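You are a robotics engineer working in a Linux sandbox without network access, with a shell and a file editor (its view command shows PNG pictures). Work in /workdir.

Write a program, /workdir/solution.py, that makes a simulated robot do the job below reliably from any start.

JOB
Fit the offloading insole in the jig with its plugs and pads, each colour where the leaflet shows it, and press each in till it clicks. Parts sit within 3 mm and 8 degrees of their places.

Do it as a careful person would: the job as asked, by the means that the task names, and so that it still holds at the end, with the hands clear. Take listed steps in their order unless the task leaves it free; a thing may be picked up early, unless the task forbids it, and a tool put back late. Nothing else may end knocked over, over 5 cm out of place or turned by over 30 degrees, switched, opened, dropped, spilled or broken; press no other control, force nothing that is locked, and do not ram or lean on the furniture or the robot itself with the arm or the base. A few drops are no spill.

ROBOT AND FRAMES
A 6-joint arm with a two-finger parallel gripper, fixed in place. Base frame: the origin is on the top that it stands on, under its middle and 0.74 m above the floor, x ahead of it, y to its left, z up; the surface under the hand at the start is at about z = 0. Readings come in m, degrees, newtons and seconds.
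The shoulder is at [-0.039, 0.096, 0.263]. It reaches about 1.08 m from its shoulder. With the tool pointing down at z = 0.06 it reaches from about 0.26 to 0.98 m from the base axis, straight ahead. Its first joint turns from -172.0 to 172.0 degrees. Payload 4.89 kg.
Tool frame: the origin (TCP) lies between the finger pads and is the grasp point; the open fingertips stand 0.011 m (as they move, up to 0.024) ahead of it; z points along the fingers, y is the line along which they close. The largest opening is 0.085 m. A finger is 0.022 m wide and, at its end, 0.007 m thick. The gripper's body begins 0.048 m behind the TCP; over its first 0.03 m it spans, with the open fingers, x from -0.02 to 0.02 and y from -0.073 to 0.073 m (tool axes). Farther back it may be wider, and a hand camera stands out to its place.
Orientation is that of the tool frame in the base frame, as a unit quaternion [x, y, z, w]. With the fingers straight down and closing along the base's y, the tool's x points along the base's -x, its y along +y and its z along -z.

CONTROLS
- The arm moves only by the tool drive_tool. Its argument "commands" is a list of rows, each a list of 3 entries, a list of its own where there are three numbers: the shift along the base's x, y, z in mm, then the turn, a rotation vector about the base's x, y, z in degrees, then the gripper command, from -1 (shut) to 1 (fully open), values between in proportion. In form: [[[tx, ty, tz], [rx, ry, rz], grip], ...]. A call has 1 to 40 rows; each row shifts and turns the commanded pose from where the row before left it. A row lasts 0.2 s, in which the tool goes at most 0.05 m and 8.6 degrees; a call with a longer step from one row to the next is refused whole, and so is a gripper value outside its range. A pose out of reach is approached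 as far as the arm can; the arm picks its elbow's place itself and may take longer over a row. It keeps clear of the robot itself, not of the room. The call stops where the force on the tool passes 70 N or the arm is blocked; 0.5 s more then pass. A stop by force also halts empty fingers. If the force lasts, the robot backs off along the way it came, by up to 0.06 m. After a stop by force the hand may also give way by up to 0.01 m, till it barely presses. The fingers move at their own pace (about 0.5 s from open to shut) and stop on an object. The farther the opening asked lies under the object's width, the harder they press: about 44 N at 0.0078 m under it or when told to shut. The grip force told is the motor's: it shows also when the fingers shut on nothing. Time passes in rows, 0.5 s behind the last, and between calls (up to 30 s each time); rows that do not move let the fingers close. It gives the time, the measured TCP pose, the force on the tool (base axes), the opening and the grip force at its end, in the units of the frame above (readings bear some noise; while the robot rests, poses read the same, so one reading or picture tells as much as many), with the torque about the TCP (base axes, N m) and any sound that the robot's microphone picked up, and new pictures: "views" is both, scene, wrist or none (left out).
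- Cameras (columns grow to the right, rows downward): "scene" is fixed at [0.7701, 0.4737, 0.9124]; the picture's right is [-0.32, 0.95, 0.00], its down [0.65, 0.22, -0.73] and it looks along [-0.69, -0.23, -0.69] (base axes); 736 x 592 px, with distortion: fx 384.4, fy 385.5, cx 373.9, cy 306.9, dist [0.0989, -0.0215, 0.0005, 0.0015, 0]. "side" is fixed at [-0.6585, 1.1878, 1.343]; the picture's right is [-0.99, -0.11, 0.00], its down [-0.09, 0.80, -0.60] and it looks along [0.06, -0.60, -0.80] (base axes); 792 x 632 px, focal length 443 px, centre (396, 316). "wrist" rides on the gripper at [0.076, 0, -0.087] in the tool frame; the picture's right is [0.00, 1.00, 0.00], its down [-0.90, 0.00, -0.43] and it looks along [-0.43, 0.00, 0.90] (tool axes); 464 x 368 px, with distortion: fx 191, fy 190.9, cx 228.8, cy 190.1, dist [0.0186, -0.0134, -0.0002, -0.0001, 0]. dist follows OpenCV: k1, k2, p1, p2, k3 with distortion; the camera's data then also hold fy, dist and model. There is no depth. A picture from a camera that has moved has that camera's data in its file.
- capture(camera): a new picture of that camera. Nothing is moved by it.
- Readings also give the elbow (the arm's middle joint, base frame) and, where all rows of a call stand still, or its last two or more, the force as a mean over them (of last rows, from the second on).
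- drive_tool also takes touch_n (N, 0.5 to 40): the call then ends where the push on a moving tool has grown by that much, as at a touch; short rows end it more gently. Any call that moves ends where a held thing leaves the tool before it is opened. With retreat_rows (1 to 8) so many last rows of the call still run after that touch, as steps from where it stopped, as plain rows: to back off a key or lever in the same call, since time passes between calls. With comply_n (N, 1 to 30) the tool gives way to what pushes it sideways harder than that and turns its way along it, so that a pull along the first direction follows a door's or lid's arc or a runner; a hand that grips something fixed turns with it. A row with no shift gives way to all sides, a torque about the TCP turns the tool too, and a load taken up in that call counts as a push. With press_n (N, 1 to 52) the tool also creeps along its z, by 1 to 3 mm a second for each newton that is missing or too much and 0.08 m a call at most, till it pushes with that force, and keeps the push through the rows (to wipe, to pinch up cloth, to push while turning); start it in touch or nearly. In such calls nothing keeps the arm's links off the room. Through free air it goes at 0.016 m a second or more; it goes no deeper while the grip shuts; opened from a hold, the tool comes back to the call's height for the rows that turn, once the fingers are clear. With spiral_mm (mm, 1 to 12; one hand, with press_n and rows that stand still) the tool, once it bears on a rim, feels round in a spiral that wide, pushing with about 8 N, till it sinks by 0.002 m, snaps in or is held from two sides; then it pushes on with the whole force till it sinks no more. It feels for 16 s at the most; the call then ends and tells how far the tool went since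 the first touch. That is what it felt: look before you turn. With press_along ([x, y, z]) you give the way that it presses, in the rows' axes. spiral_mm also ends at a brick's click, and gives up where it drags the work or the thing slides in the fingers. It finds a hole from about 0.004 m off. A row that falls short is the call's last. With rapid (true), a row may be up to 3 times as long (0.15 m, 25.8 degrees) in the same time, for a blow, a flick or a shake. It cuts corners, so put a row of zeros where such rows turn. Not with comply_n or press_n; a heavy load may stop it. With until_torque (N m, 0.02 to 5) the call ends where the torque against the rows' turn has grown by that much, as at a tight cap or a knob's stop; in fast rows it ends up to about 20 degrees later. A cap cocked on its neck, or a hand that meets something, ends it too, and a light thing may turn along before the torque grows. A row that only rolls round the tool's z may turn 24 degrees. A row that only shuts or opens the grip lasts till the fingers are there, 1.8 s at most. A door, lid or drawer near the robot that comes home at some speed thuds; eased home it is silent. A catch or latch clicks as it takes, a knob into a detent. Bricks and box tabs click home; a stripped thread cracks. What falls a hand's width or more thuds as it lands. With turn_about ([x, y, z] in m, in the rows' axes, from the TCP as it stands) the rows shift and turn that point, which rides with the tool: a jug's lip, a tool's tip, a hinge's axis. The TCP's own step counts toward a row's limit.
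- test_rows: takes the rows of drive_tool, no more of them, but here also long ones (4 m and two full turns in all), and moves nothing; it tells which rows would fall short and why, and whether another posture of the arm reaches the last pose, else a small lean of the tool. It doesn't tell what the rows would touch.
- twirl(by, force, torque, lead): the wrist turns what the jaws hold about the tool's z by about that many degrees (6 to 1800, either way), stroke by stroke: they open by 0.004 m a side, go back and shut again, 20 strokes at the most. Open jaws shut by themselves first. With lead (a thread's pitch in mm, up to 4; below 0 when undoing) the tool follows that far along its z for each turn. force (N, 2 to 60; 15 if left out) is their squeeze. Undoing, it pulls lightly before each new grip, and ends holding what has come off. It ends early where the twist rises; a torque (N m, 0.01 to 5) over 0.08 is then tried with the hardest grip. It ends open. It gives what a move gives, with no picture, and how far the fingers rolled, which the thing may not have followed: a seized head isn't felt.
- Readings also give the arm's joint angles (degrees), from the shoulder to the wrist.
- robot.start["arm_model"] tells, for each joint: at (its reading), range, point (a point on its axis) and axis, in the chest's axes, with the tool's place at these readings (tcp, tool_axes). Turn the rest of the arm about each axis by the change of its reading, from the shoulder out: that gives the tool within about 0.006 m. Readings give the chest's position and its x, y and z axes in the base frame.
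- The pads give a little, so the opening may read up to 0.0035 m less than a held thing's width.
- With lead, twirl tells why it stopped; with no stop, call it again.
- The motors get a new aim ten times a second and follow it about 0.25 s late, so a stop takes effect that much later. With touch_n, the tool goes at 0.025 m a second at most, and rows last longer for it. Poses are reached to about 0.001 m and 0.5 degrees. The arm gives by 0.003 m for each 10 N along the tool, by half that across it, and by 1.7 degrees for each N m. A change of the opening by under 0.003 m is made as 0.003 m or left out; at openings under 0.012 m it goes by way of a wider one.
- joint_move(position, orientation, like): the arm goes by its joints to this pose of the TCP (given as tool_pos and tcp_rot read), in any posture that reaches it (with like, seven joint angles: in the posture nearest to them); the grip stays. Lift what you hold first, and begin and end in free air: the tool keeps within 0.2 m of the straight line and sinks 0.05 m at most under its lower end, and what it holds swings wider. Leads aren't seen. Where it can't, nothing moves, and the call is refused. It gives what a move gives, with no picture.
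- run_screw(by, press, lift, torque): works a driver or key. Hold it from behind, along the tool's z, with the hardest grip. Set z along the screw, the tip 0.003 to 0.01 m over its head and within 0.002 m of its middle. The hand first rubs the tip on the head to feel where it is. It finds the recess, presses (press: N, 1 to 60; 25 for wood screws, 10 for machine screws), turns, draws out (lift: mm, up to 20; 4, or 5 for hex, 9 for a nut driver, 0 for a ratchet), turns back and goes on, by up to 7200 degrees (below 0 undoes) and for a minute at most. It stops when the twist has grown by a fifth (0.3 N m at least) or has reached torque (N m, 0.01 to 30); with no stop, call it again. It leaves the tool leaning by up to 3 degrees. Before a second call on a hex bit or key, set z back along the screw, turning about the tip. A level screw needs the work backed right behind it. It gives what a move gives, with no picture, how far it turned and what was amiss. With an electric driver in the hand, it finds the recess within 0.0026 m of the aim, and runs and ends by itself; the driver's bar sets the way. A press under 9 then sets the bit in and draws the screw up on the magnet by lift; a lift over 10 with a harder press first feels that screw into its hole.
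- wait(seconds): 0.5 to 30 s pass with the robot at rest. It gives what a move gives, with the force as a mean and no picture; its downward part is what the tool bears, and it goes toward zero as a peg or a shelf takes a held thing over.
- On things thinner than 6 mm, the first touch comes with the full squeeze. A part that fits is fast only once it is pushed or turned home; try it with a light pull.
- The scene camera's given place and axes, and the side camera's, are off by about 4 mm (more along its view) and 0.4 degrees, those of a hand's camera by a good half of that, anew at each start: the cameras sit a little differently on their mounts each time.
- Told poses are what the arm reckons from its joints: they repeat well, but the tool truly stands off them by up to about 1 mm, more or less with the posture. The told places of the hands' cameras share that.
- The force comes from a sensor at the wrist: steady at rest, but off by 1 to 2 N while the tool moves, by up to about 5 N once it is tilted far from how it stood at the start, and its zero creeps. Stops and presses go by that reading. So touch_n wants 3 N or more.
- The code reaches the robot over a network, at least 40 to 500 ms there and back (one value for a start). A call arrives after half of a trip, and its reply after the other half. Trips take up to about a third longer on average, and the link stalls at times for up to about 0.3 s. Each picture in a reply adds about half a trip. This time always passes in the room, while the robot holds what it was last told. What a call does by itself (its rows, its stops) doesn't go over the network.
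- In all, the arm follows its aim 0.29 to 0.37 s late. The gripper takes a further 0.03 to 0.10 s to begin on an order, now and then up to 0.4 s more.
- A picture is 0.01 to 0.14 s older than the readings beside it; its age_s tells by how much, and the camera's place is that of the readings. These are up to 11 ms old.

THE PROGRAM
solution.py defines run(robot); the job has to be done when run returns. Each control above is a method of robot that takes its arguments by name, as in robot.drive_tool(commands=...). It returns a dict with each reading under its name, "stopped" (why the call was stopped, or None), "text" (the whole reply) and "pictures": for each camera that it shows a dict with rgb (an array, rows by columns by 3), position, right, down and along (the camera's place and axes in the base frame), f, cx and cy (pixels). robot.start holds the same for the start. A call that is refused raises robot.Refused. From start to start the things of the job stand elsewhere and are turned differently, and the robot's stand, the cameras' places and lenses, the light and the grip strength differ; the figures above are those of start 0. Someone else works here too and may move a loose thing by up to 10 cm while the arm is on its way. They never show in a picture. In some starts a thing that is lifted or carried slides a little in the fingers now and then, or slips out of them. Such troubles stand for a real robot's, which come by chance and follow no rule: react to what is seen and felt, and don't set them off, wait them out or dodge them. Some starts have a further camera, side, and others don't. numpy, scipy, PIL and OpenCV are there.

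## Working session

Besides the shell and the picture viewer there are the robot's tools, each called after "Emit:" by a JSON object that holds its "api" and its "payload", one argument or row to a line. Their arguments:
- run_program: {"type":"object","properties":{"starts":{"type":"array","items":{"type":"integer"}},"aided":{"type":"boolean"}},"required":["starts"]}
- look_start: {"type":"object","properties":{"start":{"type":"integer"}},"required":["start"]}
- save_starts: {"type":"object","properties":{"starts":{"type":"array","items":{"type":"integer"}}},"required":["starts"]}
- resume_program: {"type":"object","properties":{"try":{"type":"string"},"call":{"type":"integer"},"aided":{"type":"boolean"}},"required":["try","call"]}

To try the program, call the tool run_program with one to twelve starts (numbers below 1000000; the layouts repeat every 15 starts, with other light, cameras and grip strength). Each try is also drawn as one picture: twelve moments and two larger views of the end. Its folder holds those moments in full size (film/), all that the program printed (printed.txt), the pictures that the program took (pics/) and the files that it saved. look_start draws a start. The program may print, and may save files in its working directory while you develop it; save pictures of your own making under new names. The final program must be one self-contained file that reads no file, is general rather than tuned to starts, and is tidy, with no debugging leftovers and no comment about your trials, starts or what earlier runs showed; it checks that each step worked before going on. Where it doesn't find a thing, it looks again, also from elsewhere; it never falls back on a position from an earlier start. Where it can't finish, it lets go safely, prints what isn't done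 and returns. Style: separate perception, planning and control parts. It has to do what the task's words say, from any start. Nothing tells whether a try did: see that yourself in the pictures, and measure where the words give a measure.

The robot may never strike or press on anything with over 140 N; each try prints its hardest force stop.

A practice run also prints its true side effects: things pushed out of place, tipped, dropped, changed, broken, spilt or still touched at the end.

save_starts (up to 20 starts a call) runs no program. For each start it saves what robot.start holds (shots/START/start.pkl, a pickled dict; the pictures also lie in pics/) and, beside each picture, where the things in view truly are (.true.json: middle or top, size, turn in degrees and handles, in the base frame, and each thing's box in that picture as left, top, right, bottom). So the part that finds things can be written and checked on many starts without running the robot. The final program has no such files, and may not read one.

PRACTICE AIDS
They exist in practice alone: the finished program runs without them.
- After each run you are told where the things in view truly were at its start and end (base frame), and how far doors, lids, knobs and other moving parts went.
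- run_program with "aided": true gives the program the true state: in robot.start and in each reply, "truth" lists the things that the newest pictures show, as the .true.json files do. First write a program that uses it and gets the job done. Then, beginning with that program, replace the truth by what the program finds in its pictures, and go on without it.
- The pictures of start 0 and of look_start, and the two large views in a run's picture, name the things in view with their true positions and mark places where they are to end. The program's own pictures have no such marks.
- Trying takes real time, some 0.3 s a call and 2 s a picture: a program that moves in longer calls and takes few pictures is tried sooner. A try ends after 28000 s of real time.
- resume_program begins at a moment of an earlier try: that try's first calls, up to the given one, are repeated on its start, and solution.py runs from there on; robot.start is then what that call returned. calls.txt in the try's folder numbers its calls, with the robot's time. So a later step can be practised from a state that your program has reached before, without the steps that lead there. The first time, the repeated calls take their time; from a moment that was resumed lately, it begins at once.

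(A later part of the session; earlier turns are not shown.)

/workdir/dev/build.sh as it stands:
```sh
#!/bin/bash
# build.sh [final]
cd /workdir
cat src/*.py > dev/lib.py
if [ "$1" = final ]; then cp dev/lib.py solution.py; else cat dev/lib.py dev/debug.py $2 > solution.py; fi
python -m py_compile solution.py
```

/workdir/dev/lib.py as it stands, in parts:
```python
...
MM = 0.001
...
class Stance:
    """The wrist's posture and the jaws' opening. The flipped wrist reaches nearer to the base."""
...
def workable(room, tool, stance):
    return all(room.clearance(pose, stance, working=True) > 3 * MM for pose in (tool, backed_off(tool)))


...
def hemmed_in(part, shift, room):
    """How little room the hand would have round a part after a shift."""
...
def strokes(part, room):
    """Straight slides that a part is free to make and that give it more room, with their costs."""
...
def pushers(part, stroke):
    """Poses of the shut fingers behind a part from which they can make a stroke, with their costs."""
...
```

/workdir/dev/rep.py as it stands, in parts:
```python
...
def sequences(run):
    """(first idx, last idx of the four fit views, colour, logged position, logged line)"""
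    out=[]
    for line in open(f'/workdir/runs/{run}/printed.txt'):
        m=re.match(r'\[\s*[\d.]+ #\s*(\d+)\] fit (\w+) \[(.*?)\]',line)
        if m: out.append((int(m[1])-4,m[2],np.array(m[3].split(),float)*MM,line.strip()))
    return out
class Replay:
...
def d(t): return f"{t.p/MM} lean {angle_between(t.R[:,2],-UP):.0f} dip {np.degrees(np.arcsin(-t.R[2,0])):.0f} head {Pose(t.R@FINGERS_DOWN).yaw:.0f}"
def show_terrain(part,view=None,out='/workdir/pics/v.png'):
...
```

```bash
cd /workdir && cat src/30_reach.py src/40_arm.py
```

```text
# ======================================================================================
# Planning: reach, clearance and routes
# ======================================================================================

ROW = np.array([0.04, 0.04, 0.04, 7.5, 7.5, 7.5])
STAND_PLATE = np.array([[-0.125, -0.217, 0.068], [0.152, 0.127, 0.1]])
UNDER_THE_STAND = np.array([(0.12, 0.09, 0), (0.125, -0.04, 0), (0.115, -0.18, 0), (0, -0.18, 0), (-0.09, 0.09, 0)])


@dataclass(frozen=True)
class Stance:
    """The wrist's posture and the jaws' opening. The flipped wrist reaches nearer to the base."""
    flipped: bool
    opening: float = REST_OPENING


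class Kinematics:
    """The arm with its elbow up; the link lengths come from the robot's own model."""

    def __init__(self, start):
        model = start["arm_model"]
        point, axis = np.array(model["point"]), np.array(model["axis"])
        tcp, tool_z = np.array(model["tcp"]), np.array(model["tool_axes"])[2]
        self.origin = point[0] + start["chest position"]
        self.limits = np.array(model["range"])[[0, 1, 3, 4, 5, 6]]
        self.limits[2, 0] += 6
        self.upper_arm = np.linalg.norm(np.cross(point[3] - point[1], axis[1]))
        self.forearm = np.linalg.norm(np.cross(point[4] - point[3], axis[1]))
        self.hand = (tcp - point[5]) @ tool_z
        self.wrist = abs((point[5] - tcp) @ axis[5])
        self.offset = (point[5] - point[0]) @ axis[1]

    def solve(self, tool, flipped):
        """The six joint angles and the links' corners for a tool pose; None if out of reach."""
        z, sign = tool.R[:, 2], -1 if flipped else 1
        hub = tool.p - self.hand * z - self.origin
        radius = np.hypot(hub[0], hub[1])
        if radius < self.offset + 0.02:
            return None
        pan = np.arctan2(hub[1], hub[0]) - np.arcsin(self.offset / radius)
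        out, side = np.array([np.cos(pan), np.sin(pan), 0]), np.array([-np.sin(pan), np.cos(pan), 0])
        back = sign * unit(out * z[2] - UP * (out @ z))
        knuckle = hub + self.wrist * back
        r, h = knuckle @ out, knuckle[2]
        cosine = (r * r + h * h - self.upper_arm ** 2 - self.forearm ** 2) / (2 * self.upper_arm * self.forearm)
        if abs(cosine) > 1 or abs(z @ side) > 0.93:
            return None
        bend = np.arccos(cosine)
        lift = np.arctan2(r, h) - np.arctan2(self.forearm * np.sin(bend), self.upper_arm + self.forearm * cosine)
        pitch = lift + bend - np.arctan2(back[2], -back @ out)
        roll = np.arctan2(-tool.R[:, 1] @ back, tool.R[:, 0] @ back)
        angles = np.degrees([pan, lift, bend, pitch, sign * np.arccos(z @ side), roll])
        angles[3] = self.limits[3].mean() + wrap(angles[3] - self.limits[3].mean())
        elbow, shoulder = self.upper_arm * (np.sin(lift) * out + np.cos(lift) * UP), self.offset * side
        return angles, self.origin + np.array([shoulder, shoulder + elbow, elbow, knuckle - shoulder, knuckle, hub])


def box_distance(points, low, high):
    out = np.maximum(np.subtract(low, points), np.subtract(points, high))
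    return np.linalg.norm(np.maximum(out, 0), axis=-1) + np.minimum(out.max(axis=-1), 0)


def segment_distance(points, a, b):
    a, b = np.asarray(a, float), np.asarray(b, float)
    t = np.clip((points - a) @ (b - a) / ((b - a) @ (b - a)), 0, 1)
    return np.linalg.norm(points - a - t[:, None] * (b - a), axis=-1)


def chain(a, b, count, radius):
    """Balls (x, y, z, radius) along a link."""
    return np.c_[np.linspace(a, b, count), np.full(count, radius)]


@functools.lru_cache(maxsize=64)
def hand_balls(opening):
    """Balls that cover the hand's body, its camera and the fingers' links (tool frame)."""
    body = [(0, 0, -0.21, 0.045), (0, 0, -0.17, 0.043), (0, 0, -0.135, 0.041), (0, 0, -0.105, 0.04),
            (0, 0, -0.07, 0.026), (0.082, 0, -0.1, 0.027), (0.055, 0, -0.125, 0.025)]
    links = [(0.042 + 0.06 * opening, -0.065, 0.026), (0.026 + 0.3 * opening, -0.035, 0.02)]
    return np.array(body + [(0, side * y, z, radius) for y, z, radius in links for side in (-1, 1)])


def finger_corners(opening):
    tip = fingertip_reach(opening)
    return np.array([(x * FINGER_WIDTH / 2, side * (opening / 2 + y), tip - z) for x in (-1, 1) for side in (-1, 1)
                     for y, z in ((0, 0), (FINGER_THICKNESS, 0), (0.014, 0.012), (0.018, 0.03))])


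class Room:
    """What the arm has to keep clear of, and routes that do."""

    MARGIN = 0.012
    TRAVEL_HEIGHT = 0.075

    def __init__(self, kinematics):
        self.kinematics = kinematics
        self.insole = None
        self.leaflet = None
        self.leaflet_play = 0.0
        self.heaps = np.zeros((0, 4))
        self.parts = np.zeros((0, 4))
        self.random = np.random.default_rng(1)

    def wall_distance(self, points):
        """Distances from the tall things: the plate, foot and mast of the robot's stand, and the leaflet."""
        distance = np.minimum.reduce([
            box_distance(points, *STAND_PLATE),
            np.maximum(np.hypot(points[:, 0], points[:, 1]) - 0.108, points[:, 2] - 0.1),
            segment_distance(points, [-0.085, -0.17, 0.1], [-0.085, -0.17, 1.1]) - 0.03])
        if self.leaflet is None:
            return distance
        local, half = self.leaflet.inv()(points), LEAFLET_WIDTH / 2 + 2 * self.leaflet_play
        stand = box_distance(local, [-half, 0, 0], [half, LEAFLET_DEPTH, LEAFLET_HEIGHT])
        return np.minimum(distance, np.maximum(stand, local @ SHEET.R[:, 2]) - self.leaflet_play)

    def ground_distance(self, points):
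        """Distances from the low things: boards, jig, cloth and loose parts."""
        distance = points[:, 2] - BOARD_TOP
        if self.insole is not None:
            jig = box_distance(self.insole.inv()(points), [*JIG[0], -INSOLE_TOP], [*JIG[2], 0.008])
            distance = np.minimum(distance, jig)
        posts = np.vstack([self.heaps, self.parts])
        if len(posts):
            aside = np.linalg.norm(points[:, None, :2] - posts[:, :2], axis=-1) - posts[:, 2]
            above = points[:, 2:] - posts[:, 3]
            distance = np.minimum(distance, np.hypot(np.maximum(aside, 0), np.maximum(above, 0)).min(axis=1))
        return distance

    def clearance(self, tool, stance, working=False):
        """The least gap of the arm at a pose; fingers at work are let down among the low things."""
        solution = self.kinematics.solve(tool, stance.flipped)
        if solution is None:
            return -1.0
        angles, corner = solution
        limits, origin = self.kinematics.limits, self.kinematics.origin
        balls = hand_balls(stance.opening)
        hand = np.c_[tool(balls[:, :3]), balls[:, 3]]
        wrist = np.vstack([chain(corner[3], corner[4], 4, 0.055), chain(corner[4], corner[5], 3, 0.055), hand])
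        body = np.vstack([chain(corner[0], corner[1], 8, 0.06), chain(corner[2], corner[3], 9, 0.045), wrist])
        whole = np.vstack([body, np.pad(tool(finger_corners(stance.opening)), ((0, 0), (0, 1)))])
        low, column = body if working else whole, (origin - 0.16 * UP, origin + 0.02 * UP)
        return min(
            2 * MM * (np.minimum(angles - limits[:, 0], limits[:, 1] - angles).min() - 3),
            (self.wall_distance(whole[:, :3]) - whole[:, 3]).min(),
            (self.ground_distance(low[:, :3]) - low[:, 3]).min(),
            (segment_distance(wrist[:, :3], *column) - 0.065 - wrist[:, 3]).min(),
            (segment_distance(hand[:, :3], *column) - 0.085 - hand[:, 3]).min(),
            (segment_distance(wrist[:, :3], origin, corner[0]) - 0.065 - wrist[:, 3]).min(),
            (segment_distance(wrist[:, :3], corner[0], corner[1]) - 0.05 - wrist[:, 3]).min(),
            (segment_distance(hand[2:, :3], corner[2], corner[3]) - 0.045 - hand[2:, 3]).min())

    def postures_at(self, point):
        """The wrist postures in which the hand, pointing down and with some room to turn, gets there."""
        return [flipped for flipped in (False, True) if sum(
            self.clearance(Pose(hand_down(yaw), [*point[:2], z]), Stance(flipped), working=True) > self.MARGIN
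            for yaw in range(0, 360, 30) for z in (0.045, 0.08)) >= 6]

    def in_line_of_sight(self, eye, point):
        gaps = self.wall_distance(np.linspace(eye, point, 32))
        return gaps[:-4].min() > min(0.006, gaps[-1])

    def coordinates(self, tool, flipped):
        """Position, heading (counted on through full turns, as the last joint winds) and lean."""
        lean = shortest_turn(-UP, tool.R[:, 2])
        heading = Pose(lean.T @ tool.R @ FINGERS_DOWN).yaw
        solution = self.kinematics.solve(tool, flipped)
        if solution is not None:
            wound = solution[0][0] - solution[0][5] + 180 * flipped
            heading = wound + wrap(heading - wound)
        return np.r_[tool.p, heading, rotvec(lean)[:2]]

    def routes(self, start, goal, stance):
        """Lists of tool poses, a row apart, that lead clear of everything to the goal; plain ones first."""
        a, b = self.coordinates(start, stance.flipped), self.coordinates(goal, stance.flipped)
        ends = [(pose.p, max(self.clearance(pose, stance), -0.02) - 2 * MM) for pose in (start, goal)]

        def clear(coordinates):
            pose = pose_at(coordinates)
            need = min(self.MARGIN, *(gap + 0.15 * np.linalg.norm(pose.p - end) for end, gap in ends))
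            return self.clearance(pose, stance) > need

        plain = self.detours(a, b, start.R[:, 2], goal.R[:, 2])
        for corners in itertools.chain(plain, (self.explore(a, b, clear) for _ in range(3))):
            if corners is None:
                return
            path = [point for first, second in zip(corners, corners[1:]) for point in leg(first, second)]
            if all(map(clear, path[::3])) and all(map(clear, path)):
                yield [pose_at(point) for point in path]

    def explore(self, a, b, clear):
        """Corners from a to b, found by growing a random tree from each end till they meet; or None."""
        trees = [[[a]], [[b]]]

        def grow(tree, aim):
            branch = min(tree, key=lambda corners: np.linalg.norm((corners[-1] - aim) / ROW))
            reached = list(itertools.takewhile(clear, leg(branch[-1], aim)))
            if reached:
                tree.append(branch + reached[-1:])
            return branch + reached[-1:]

        for attempt in range(400):
            one, other = trees[attempt % 2], trees[1 - attempt % 2]
            aim = one[self.random.integers(len(one))][-1] + self.random.normal(size=6) * [0.08, 0.08, 0.06, 30, 10, 10]
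            aim[2], aim[4:] = np.clip(aim[2], self.TRAVEL_HEIGHT, 0.4), np.clip(aim[4:], -40, 40)
            out = grow(one, aim)
            back = grow(other, out[-1])
            if np.allclose(out[-1], back[-1]):
                return straightened((out + back[-2::-1])[::-1 if attempt % 2 else 1], clear)
        return None

    def detours(self, a, b, a_axis, b_axis):
        """Corner lists from a to b: straight, then raised, drawn back, or swung round the base."""
        if np.linalg.norm(a[:3] - b[:3]) < 0.14 or min(a[2], b[2]) > self.TRAVEL_HEIGHT:
            yield [a, b]
        centre = self.kinematics.origin[:2]
        for height, back, radius in itertools.product((self.TRAVEL_HEIGHT, 0.13, 0.2, 0.36), (0, 0.09),
                                                      (None, 0.33, 0.45)):
            first, last = a - np.r_[back * a_axis, 0, 0, 0], b - np.r_[back * b_axis, 0, 0, 0]
            up, down = first.copy(), last.copy()
            up[2], down[2] = max(first[2], height), max(last[2], height)
            between = np.linspace(up, down, 5 if radius else 0)
            if radius:
                bearings = np.linspace(*(np.arctan2(*(end[:2] - centre)[::-1]) for end in (up, down)), 5)
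                between[:, :2] = centre + radius * np.c_[np.cos(bearings), np.sin(bearings)]
            yield [a, first, up, *between, down, last, b]

    def flip_places(self, tool):
        """Poses with room all round for turning the wrist over, the handiest first."""
        places = []
        for bearing, radius in itertools.product(range(-110, 120, 10), (0.34, 0.4)):
            point = self.kinematics.origin * [1, 1, 0] + turn("z", bearing) @ [radius, 0, 0.18]
            place = Pose(hand_down(bearing + 70), point)
            if self.insole.inv()(point)[1] < 0.1 and all(
                    self.clearance(place, Stance(flipped)) > self.MARGIN for flipped in (False, True)):
                room = min(self.wall_distance(point[None] + 0.05 * UP)[0], 0.3)
                places.append((0.15 * np.linalg.norm(point - tool.p) - room, place))
        return [place for _, place in sorted(places, key=lambda entry: entry[0])]


def pose_at(coordinates):
    return Pose(from_rotvec([*coordinates[4:], 0]) @ hand_down(coordinates[3]), coordinates[:3])


def leg(a, b):
    """Coordinates a row apart from a to b."""
    d = (b - a) / ROW
    rows = max(np.linalg.norm(d[:3]), abs(d[3]) + np.hypot(d[4], d[5]))
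    return np.linspace(a, b, int(np.ceil(rows - 1e-3)) + 1)[1:]


def straightened(corners, clear):
    """The corners without those that a clear straight leg cuts off."""
    kept = [0]
    while kept[-1] < len(corners) - 1:
        onward = range(len(corners) - 1, kept[-1] + 1, -1)
        kept.append(next((k for k in onward if all(map(clear, leg(corners[kept[-1]], corners[k])))), kept[-1] + 1))
    return [corners[k] for k in kept]


def viewpoints(point, distance, slant, mount, heading, firm_heading=False, taken=()):
    """Tool poses that show a point above the fingers in the picture, with their costs.

    The line of sight should be slant degrees off the vertical and unlike those already taken.
    """
    options = []
    for swing, tilt, side in itertools.product(range(-150, 181, 30), range(-30, 46, 15), (-32, 0, 32)):
        R = hand_down(heading + swing) @ turn("y", -tilt)
        sight = R @ mount.R @ unit([np.tan(np.radians(side)), -0.4, 1])
        cost = abs(angle_between(sight, -UP) - slant) / 6 + abs(tilt) / 25
        cost += abs(swing) / 15 + abs(side) / 16 if firm_heading else abs(swing) / 70
        cost += sum(max(0.0, 45 - angle_between(sight, other)) / 6 for other in taken)
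        for stretch in (1, 1.2, 1.5, 2, 2.8):
            tool = Pose(R, point - sight * distance * stretch - R @ mount.p)
            options.append((cost + 9 * np.log(stretch), tool))
    return options


# ======================================================================================
# Control: the arm
# ======================================================================================

class Setback(Exception):
    """A move didn't work out; the step can be tried afresh."""


class InsoleMoved(Setback):
    """The insole has to be found again."""


class Unfinished(Exception):
    """A step can't be done."""


def lift(height):
    """A step straight up."""
    return np.r_[0, 0, height / MM, 0, 0, 0]


def circling(radius):
    """Steps out to a level circle (mm), round it with a slight twisting, and back to its middle."""
    a = np.radians(np.arange(0, 406, 45))
    points = radius * np.c_[np.cos(a), np.sin(a), np.zeros((len(a), 3)), 0.6 * np.sin(2 * a)]
    return list(np.diff(np.pad(points, ((1, 1), (0, 0))), axis=0))


class Arm:
    """The robot's moves and senses in terms of poses.

    Rows are steps of the commanded pose, which the tool trails a little, so both are kept.
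    """

    TRAIL = np.array([0.55, 0.55, 0.55, 0.3, 0.3, 0.3])

    def __init__(self, robot):
        self.robot = robot
        self.room = Room(Kinematics(robot.start))
        self.asked = MAX_OPENING
        self.clicks = 0
        self.camera_offset = Pose()
        self.mounts = []
        self.read(robot.start)
        self.hand_view(robot.start["pictures"]["wrist"])
        self.commanded = self.tool

    def read(self, reading):
        self.reading = reading
        self.tool = Pose(Rotation.from_quat(reading["tcp_rot"]).as_matrix(), reading["tool_pos"])
        self.opening = reading["gripper_width"]
        self.flipped = reading["joint angles"][5] < 0
        self.halted = reading["stopped"] or next(
            (line for line in reading["text"].splitlines() if line.startswith("out of reach")), None)
        self.clicks += any(line.startswith("heard") and ("snap" in line or "click" in line)
                           for line in reading["text"].splitlines())

    @property
    def mount(self):
        """The hand camera's told pose in the tool's frame, averaged over the readings' noise."""
        return self.mounts[0].nudged(np.mean([mount.step_from(self.mounts[0]) for mount in self.mounts], axis=0))

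    def hand_view(self, picture):
        view = View(picture)
        self.mounts.append(self.tool.inv() @ view.told)
        self.tool = view.tool = view.told @ self.mount.inv()
        view.camera, view.opening = view.told @ self.camera_offset, self.opening
        return view

    def look(self):
        return self.hand_view(self.robot.capture(camera="wrist")["pictures"]["wrist"])

    def rows(self, steps):
        grip = float(np.clip(2 * self.asked / MAX_OPENING - 1, -1, 1))
        return [[list(map(float, step[:3])), list(map(float, step[3:])), grip] for step in steps]

    def drive(self, steps, **options):
        """Runs steps (mm and degrees) as rows; tells whether they ran to their end."""
        for first in range(0, len(steps), 40):
            try:
                self.read(self.robot.drive_tool(commands=self.rows(steps[first:first + 40]), **options))
            except self.robot.Refused as refusal:
                self.halted = str(refusal)
            if self.halted:
                self.commanded = self.tool
                return False
        self.commanded = functools.reduce(Pose.nudged, steps, self.commanded)
        if np.linalg.norm(self.reading["force"]) < 3.5:
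            self.commanded = self.tool.nudged(np.clip(self.commanded.step_from(self.tool), -self.TRAIL, self.TRAIL))
        return True

    def steps_to(self, goal, length, start=None):
        step = goal.step_from(start or self.commanded)
        count = int(max(np.linalg.norm(step[:3]) * MM / length, np.linalg.norm(step[3:]) / 7.5)) + 1
        return [step / count] * count

    def line(self, goal, length=0.02):
        return self.drive(self.steps_to(goal, length))

    def line_up(self, goal):
        """Goes to a goal close by and corrects what the tool is then off sideways."""
        self.line(goal, 6 * MM)
        for _ in range(2):
            error = goal.step_from(self.tool) * [1, 1, 0, 0, 0, 0]
            if np.abs(error).max() > 0.55:
                self.drive([0.8 * error * (np.abs(error) > 0.55)])

    def rise(self, height, length=0.02):
        return self.line(self.commanded.shifted(height * UP), length)

    @property
    def upward_force(self):
        return self.reading["force"][2]

    def feel(self, goal, slow=6 * MM, force=4):
        """Goes straight to a goal, the last stretch slowly; tells how far short a touch stopped it."""
        way = unit(goal.p - self.commanded.p)
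        near = goal.shifted(-way * min(slow, np.linalg.norm(goal.p - self.commanded.p) / 2))
        if self.drive(self.steps_to(near, 4 * MM) + self.steps_to(goal, 1 * MM, near), touch_n=force):
            return 0.0
        return max(0.0, (goal.p - self.tool.p) @ way)

    def grip(self, opening):
        self.asked = opening
        self.drive([lift(0)])

    def holds(self, width):
        return -4 * MM < self.opening - width < 3 * MM and self.reading["finger_force"] > 4

    def steps_along(self, path):
        return [b.step_from(a) for a, b in zip([self.commanded] + path, path)]

    def accepts(self, path):
        """Whether the robot itself, which is stricter about its own body, can follow a path."""
        steps = self.steps_along(path[::-(len(path) // 40 + 1)][::-1]) or [lift(0)]
        try:
            return "every row is in reach" in self.robot.test_rows(commands=self.rows(steps))["text"]
        except self.robot.Refused:
            return False

    def go(self, goal, opening=None):
        """Goes by a clear route, with the jaws as they are or set to an opening on the way."""
        self.asked = self.asked if opening is None else opening
        routes = self.room.routes(self.commanded, goal, Stance(self.flipped, max(self.asked, self.opening)))
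        path = next(filter(self.accepts, routes), None)
        if path is None:
            raise Setback("there is no clear route")
        if not self.drive(self.steps_along(path) or [lift(0)]):
            raise Setback(f"the arm didn't get there ({self.halted})")

    def set_posture(self, flipped):
        """Turns the wrist over, with an empty hand and in free air, if it isn't that way yet."""
        if flipped == self.flipped:
            return
        for place in self.room.flip_places(self.tool)[:9:2]:
            angles = self.room.kinematics.solve(place, flipped)[0]
            self.go(place, REST_OPENING)
            try:
                self.read(self.robot.joint_move(position=place.p.tolist(), like=np.insert(angles, 2, 0).tolist(),
                                                orientation=Rotation.from_matrix(place.R).as_quat().tolist()))
            except self.robot.Refused:
                continue
            self.commanded = self.tool
            if flipped == self.flipped:
                return
        raise Setback("the wrist didn't turn over")

    def view(self, point, distance, slant=0, heading=None, taken=()):
        """Brings the hand camera to the best free viewpoint of a point and takes a picture."""
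        mount, failures = self.mount @ self.camera_offset, 0
        now = self.room.coordinates(self.tool, self.flipped)[3]
        options = viewpoints(point, distance, slant, mount, now if heading is None else heading,
                             heading is not None, taken)
        options = [(cost + 12 * (flipped != self.flipped), flipped, tool)
                   for cost, tool in options for flipped in (False, True)]
        for _, flipped, tool in sorted(options, key=lambda option: option[0]):
            if (self.room.clearance(tool, Stance(flipped)) > Room.MARGIN
                    and self.room.in_line_of_sight(tool(mount.p), point)):
                try:
                    self.set_posture(flipped)
                    self.go(tool, REST_OPENING)
                    return self.look()
                except Setback:
                    failures += 1
                    if failures > 5:
                        break
        raise Setback("there is no free viewpoint")
```

```bash
cd /workdir && cat dev/rep.py dev/t33.py; ls runs | tail; ls runs/023_start9; tail -40 runs/023_start9/printed.txt | cut -c1-200
```

```text
"""replays measure sequences of logged runs"""
from rl import *
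import re,glob,os,json
def sequences(run):
    """(first idx, last idx of the four fit views, colour, logged position, logged line)"""
    out=[]
    for line in open(f'/workdir/runs/{run}/printed.txt'):
        m=re.match(r'\[\s*[\d.]+ #\s*(\d+)\] fit (\w+) \[(.*?)\]',line)
        if m: out.append((int(m[1])-4,m[2],np.array(m[3].split(),float)*MM,line.strip()))
    return out
class Replay:
    def __init__(s,run):
        s.run=run; s.log,s.views,s.pal,s.insole=load(run); n=int(run.split('start')[1])
        f=f'/workdir/shots/{n}/start.pkl'
        s.start=pickle.load(open(f if os.path.exists(f) else f'/workdir/shots/{n%15}/start.pkl','rb'))
        s.room=Room(Kinematics(s.start)); s.room.insole=s.insole
        m=re.search(r'leaflet \(array\(\[(.*?)\]\), np.float64\((.*?)\)',open(f'/workdir/runs/{run}/printed.txt').read())
        s.room.leaflet=level(np.array(m[1].split(','),float)*MM,float(m[2])); s.room.leaflet_play=3*MM
        class A: room=s.room
        s.scout=Scout(A); s.scout.palette=s.pal
        for i,(l,v) in enumerate(zip(s.log,s.views)):
            if i<5: v.camera=v.told@(s.views[6].told.inv()@s.views[6].camera)
            if l['tag'] in('measure_insole','survey') and 0<i<14:
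                s.scout.spots+=free_spots(v,s.pal,s.insole)
                if l['tag']=='survey':
                    s.scout.note(v); s.room.heaps=np.vstack([s.room.heaps,find_heaps(v,s.pal,s.insole)])
    def outlines(s,i,colour,pos): return outlines_of(s.views[i:i+4],s.pal,colour,pos)
    def part(s,i,colour,pos):
        o=s.outlines(i,colour,pos); sh=SHAPE_OF[colour]; pose,mis=fit_part(sh,o)
        fresh=s.scout.note(s.views[i]); t=min((f for f in fresh if f.colour==colour),key=lambda f:np.linalg.norm(f.position-pos))
        s.scout.keep([x for x in s.scout.sightings if x is not t])
        return Part(colour,sh,pose,Terrain(t,s.scout.sightings,s.pal,s.insole,pose.p),True),mis
    def now(s,i): return s.views[i].tool, s.log[i]['q'][5]<0
def d(t): return f"{t.p/MM} lean {angle_between(t.R[:,2],-UP):.0f} dip {np.degrees(np.arcsin(-t.R[2,0])):.0f} head {Pose(t.R@FINGERS_DOWN).yaw:.0f}"
def show_terrain(part,view=None,out='/workdir/pics/v.png'):
    t=part.terrain; im=cv2.applyColorMap(np.uint8(np.clip(t.heights/0.025,0,1)*255),cv2.COLORMAP_VIRIDIS)
    im=cv2.resize(im,None,fx=4,fy=4,interpolation=cv2.INTER_NEAREST)
    h=cv2.convexHull(np.float32((part.pose(part.shape.points)[:,:2]-t.low)/t.CELL*4+2)); cv2.polylines(im,[np.int32(h)],True,(0,0,255),1)
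    if view is not None:
        g=raster(t.low,t.low+2*t.REACH,t.CELL/4,BOARD_TOP)[:im.shape[0],:im.shape[1]]
        o=view.sample(view.project(g))[...,::-1].clip(0,255).astype(np.uint8); im=np.hstack([im[:o.shape[0]],o])
    im=im[::-1]
    if out: cv2.imwrite(out,im)
    return im
from t31 import *
from rep import d
rng=np.random.default_rng(0)
def chain_(w,make,xy):
    out=[]
    for k in range(4):
        part=make(xy)
        if part is None: out.append('invalid'); break
        t=time.time(); kind,p=w.plan(part); out.append(kind+(f" [{d(p.pick)} f{p.stance.flipped:d} by {(p.drop.p-p.pick.p)[:2]/MM}]" if kind=='push' else '')+' %.0fs'%(time.time()-t))
        if kind!='push': break
        xy=xy+(p.drop.p-p.pick.p)[:2]*(1-2*MM/np.linalg.norm(p.drop.p-p.pick.p))
    print(' -> '.join(out),flush=True)
if sys.argv[1]=='a':
    w=World(9)
    for xy in ((.008,-.21),(.012,-.21),(.014,-.21),(.012,-.23),(.012,-.195),(.012,-.25),(.008,-.18)):
        print(xy,end=' '); chain_(w,lambda q:w.part('blue',q,rng.uniform(0,60)),np.array(xy))
else:
    w=World(3); print('3',end=' '); chain_(w,lambda q:w.part('red',q,167),np.array([.1688,-.1999]))
    for x,y,side in((.152,0,0),(0,.052,0),(.149,0,1),(0,.056,1)):
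        print((x,y,side),end=' '); chain_(w,lambda q:dropped(w,'red',*w.insole.inv()([*q,0])[:2],0 if x else 90,side),w.insole([x,y,0])[:2])
021_start108
021_start110
021_start111
021_start112
021_start113
021_start114
022_start9
023_start1
023_start6
023_start9
calls.txt
film
film.png
log.pkl
pics
printed.txt
solution.py
[ 259.2 # 39]   way up 0.00 at 0.177
[ 267.4 # 40]   way up 0.00 at 0.178
[ 269.5 # 41]   way up 0.00 at 0.178
[ 269.5 # 41]   move None
[ 269.5 # 41]   push None
fourth ball: there is no room to grip the blue part; trying again
[ 278.2 # 42]   sweep [ 108.23 -270.07  197.63] lean 15 dip -15 head -30 yellow(0.198,-0.183)d0.3 blue(0.016,-0.217)d0.1 purple(0.196,-0.317)d0.2 teal(0.047,-0.387)d0.1
[ 303.3 # 46] fit blue [  16.43 -216.94    6.67] yaw -91.1 tilt 0.0 misfit 1.57 low 1.2
[ 303.3 # 46]   way up 0.00 at 0.179
[ 306.6 # 47]   way up 0.00 at 0.178
[ 315.1 # 48]   way up 0.00 at 0.177
[ 319.8 # 49]   way up 0.00 at 0.177
[ 328.1 # 50]   way up 0.00 at 0.178
[ 328.1 # 50]   move None
[ 328.1 # 50]   push None
fourth ball: there is no room to grip the blue part; trying again
[ 335.7 # 51]   sweep [ 114.93 -360.89  161.69] lean 15 dip -15 head 0 red(0.148,-0.374)d0.1 yellow(0.197,-0.181)d0.3 blue(0.015,-0.219)d0.0 teal(0.046,-0.386)d0.1
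[ 362.0 # 55] fit blue [  16.48 -216.85    6.78] yaw 88.5 tilt 0.0 misfit 1.61 low 1.3
[ 362.0 # 55]   way up 0.00 at 0.178
[ 365.5 # 56]   way up 0.00 at 0.178
[ 374.2 # 57]   way up 0.00 at 0.177
[ 379.0 # 58]   way up 0.00 at 0.177
[ 390.2 # 59]   way up 0.00 at 0.179
[ 390.2 # 59]   move None
[ 390.2 # 59]   push None
fourth ball: there is no room to grip the blue part; trying again
[ 398.0 # 60]   sweep [ 109.82 -269.93  199.08] lean 15 dip -15 head -30 yellow(0.197,-0.183)d0.2 blue(0.016,-0.217)d0.2 purple(0.197,-0.316)d0.2 teal(0.047,-0.387)d0.1
[ 423.2 # 64] fit blue [  16.24 -216.93    8.93] yaw -86.6 tilt 40.8 misfit 1.97 low 0.4
fourth ball: what was seen doesn't match the blue part; trying again
[ 445.9 # 68] fit blue [  16.3  -216.9     6.72] yaw 89.5 tilt 0.0 misfit 1.25 low 1.2
[ 445.9 # 68]   way up 0.00 at 0.176
[ 451.0 # 69]   way up 0.00 at 0.176
[ 453.3 # 70]   way up 0.00 at 0.176
[ 458.4 # 71]   way up 0.00 at 0.177
[ 460.8 # 72]   way up 0.00 at 0.177
[ 460.8 # 72]   move None
[ 460.8 # 72]   push None
fourth ball: there is no room to grip the blue part; trying again
[ 460.8 # 72] fourth ball the blue part could not be fitted
[ 460.8 # 72] end; cpu 53
```

```bash
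cd /workdir/dev && cat > t34.py <<'E'
from rep import *
import time
r=Replay('023_start9')
seqs=[s for s in sequences('023_start9') if s[1]=='blue']
for s in seqs: print(s[0],s[3])
i,colour,pos,_=seqs[-1]
part,mis=r.part(i,colour,pos)
print(part.position/MM,mis)
show_terrain(part,r.views[i])
st=list(strokes(part,r.room))
print(len(st),hemmed_in(part,np.zeros(3),r.room))
for c,s in st:
    ps=list(pushers(part,s))
    ok=[(d(p),f) for e,p in ps for f in (0,1) if workable(r.room,p,Stance(bool(f),0))]
    print(round(c,1),s[:2]/MM,len(ps),len(ok),ok[:2])
E
python3 t34.py 2>&1 | cut -c1-220; sed -n '/^class Terrain/,/^@dataclass/p' ../src/28_parts.py
```

```text
10 [  64.8 # 14] fit blue [  12.94 -276.12    5.59] yaw 108.6 tilt 0.0 misfit 0.39 low 0.1
15 [ 100.1 # 19] fit blue [ 721.87 -189.18   13.52] yaw -45.5 tilt 0.0 misfit 0.33 low 8.0
24 [ 178.6 # 28] fit blue [  16.23 -216.27    6.36] yaw -90.8 tilt 0.0 misfit 1.22 low 0.9
33 [ 242.0 # 37] fit blue [  16.34 -216.87    6.71] yaw 89.0 tilt 0.0 misfit 1.26 low 1.2
42 [ 303.3 # 46] fit blue [  16.43 -216.94    6.67] yaw -91.1 tilt 0.0 misfit 1.57 low 1.2
51 [ 362.0 # 55] fit blue [  16.48 -216.85    6.78] yaw 88.5 tilt 0.0 misfit 1.61 low 1.3
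60 [ 423.2 # 64] fit blue [  16.24 -216.93    8.93] yaw -86.6 tilt 40.8 misfit 1.97 low 0.4
64 [ 445.9 # 68] fit blue [  16.3  -216.9     6.72] yaw 89.5 tilt 0.0 misfit 1.25 low 1.2
[  16.3  -216.9     6.72] 1.248548954698537
53 24.020548249702884
23.4 [ 8.68 49.24] 29 0 []
22.0 [ 0. 50.] 32 0 []
21.9 [-8.68 49.24] 28 0 []
21.6 [-11.97  32.89] 14 0 []
21.4 [-17.1   46.98] 14 0 []
21.5 [-10.    17.32] 5 0 []
18.1 [-17.5   30.31] 5 0 []
20.7 [-25.   43.3] 6 0 []
21.1 [-12.86  15.32] 0 0 []
17.4 [-22.5   26.81] 0 0 []
19.7 [-32.14  38.3 ] 0 0 []
20.6 [-15.32  12.86] 0 0 []
16.5 [-26.81  22.5 ] 0 0 []
18.4 [-38.3   32.14] 0 0 []
18.5 [-17.32  10.  ] 0 0 []
15.5 [-30.31  17.5 ] 0 0 []
17.0 [-43.3  25. ] 0 0 []
13.4 [-18.79   6.84] 0 0 []
14.4 [-32.89  11.97] 0 0 []
15.4 [-46.98  17.1 ] 0 0 []
12.7 [-19.7    3.47] 0 0 []
13.2 [-34.47   6.08] 0 0 []
13.8 [-49.24   8.68] 0 0 []
12.0 [-20.   0.] 0 0 []
12.0 [-35.   0.] 0 0 []
12.0 [-50.   0.] 0 0 []
11.3 [-19.7   -3.47] 0 0 []
10.8 [-34.47  -6.08] 0 0 []
10.3 [-49.24  -8.68] 0 0 []
13.7 [-18.79  -6.84] 0 0 []
9.6 [-32.89 -11.97] 0 0 []
8.6 [-46.98 -17.1 ] 0 0 []
14.5 [-17.32 -10.  ] 0 0 []
8.5 [-30.31 -17.5 ] 0 0 []
7.0 [-43.3 -25. ] 0 0 []
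12.4 [-15.32 -12.86] 0 0 []
7.5 [-26.81 -22.5 ] 0 0 []
5.6 [-38.3  -32.14] 0 0 []
13.5 [-12.86 -15.32] 0 0 []
6.7 [-22.5  -26.81] 0 0 []
4.4 [-32.14 -38.3 ] 0 0 []
13.1 [-10.   -17.32] 2 0 []
6.0 [-17.5  -30.31] 2 0 []
6.4 [-25.  -43.3] 3 0 []
15.8 [ -6.84 -18.79] 13 0 []
8.4 [-11.97 -32.89] 15 0 []
11.6 [-17.1  -46.98] 15 0 []
18.6 [ -3.47 -19.7 ] 26 0 []
12.6 [ -6.08 -34.47] 25 0 []
14.2 [ -8.68 -49.24] 28 0 []
20.0 [ -0. -20.] 30 0 []
17.0 [ -0. -35.] 30 0 []
20.1 [  3.47 -19.7 ] 30 0 []
class Terrain:
    """The heights round a part: table, boards, the jig and other parts, but not the part itself."""

    REACH, CELL, CLUTTER = 0.09, 1 * MM, 0.04

    def __init__(self, target, others, palette, insole, centre):
        view = target.blob.view
        self.low = centre[:2] - self.REACH
        grid = raster(self.low, centre[:2] + self.REACH, self.CELL, BOARD_TOP)
        labels, known = view.look_up(grid, palette.label(view))
        bare = labels == palette.index("table")
        known &= bare | (labels == palette.index("wood"))
        known &= view.look_up(grid, view.fill([view.on_plane(target.blob.hull, LYING_HEIGHT)], 2))[0] == 0
        known = ndimage.binary_erosion(known & bare) | ndimage.binary_erosion(known & ~bare)
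        nearest = ndimage.distance_transform_edt(~known, return_distances=False, return_indices=True)
        heights = np.float32(np.where(bare[tuple(nearest)], 0, BOARD_TOP))
        paint(heights, insole(at_height(JIG, 0)), self.low, self.CELL, JIG_TOP)
        paint(heights, insole(at_height(INSOLE_EDGE * [1.06, 1.15], 0)), self.low, self.CELL, INSOLE_TOP)
        for blob in (other.blob for other in others if other.blob):
            paint(heights, blob.view.on_plane(blob.hull, LYING_HEIGHT), self.low, self.CELL, self.CLUTTER)
        self.heights = cv2.dilate(heights, cv2.getStructuringElement(cv2.MORPH_ELLIPSE, (5, 5)))

    def under(self, points):
        cells = np.clip(np.round((points[..., :2] - self.low) / self.CELL).astype(int), 0, min(self.heights.shape) - 1)
        return self.heights[cells[..., 1], cells[..., 0]]


@dataclass
```

View /workdir/pics/v.png

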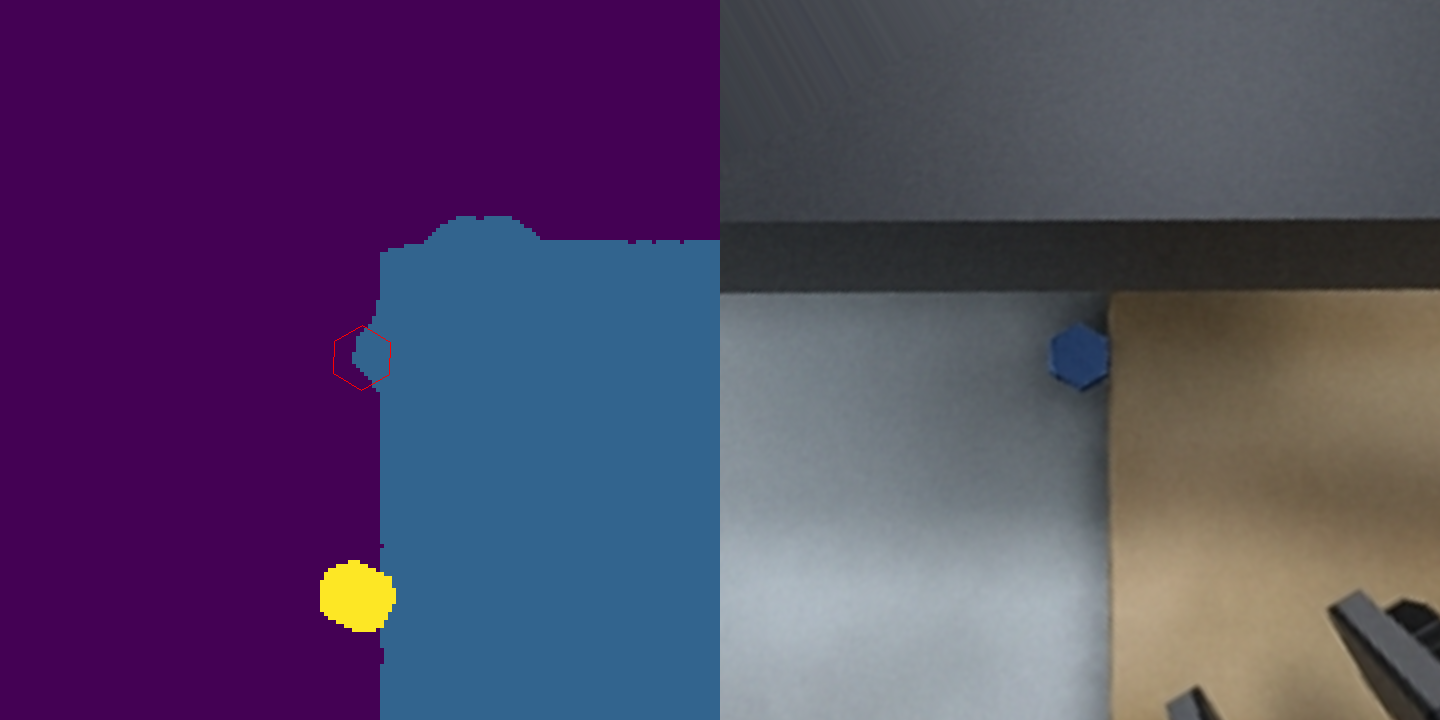

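```bash
cd /workdir && dev/build.sh final && rm -rf src_024 && cp -r src src_024 && md5sum solution.py && grep -n "debug\|pickle\|open(" solution.py
```

```text
902d1cd8a8c52beeea04ed6413358f42  solution.py
```

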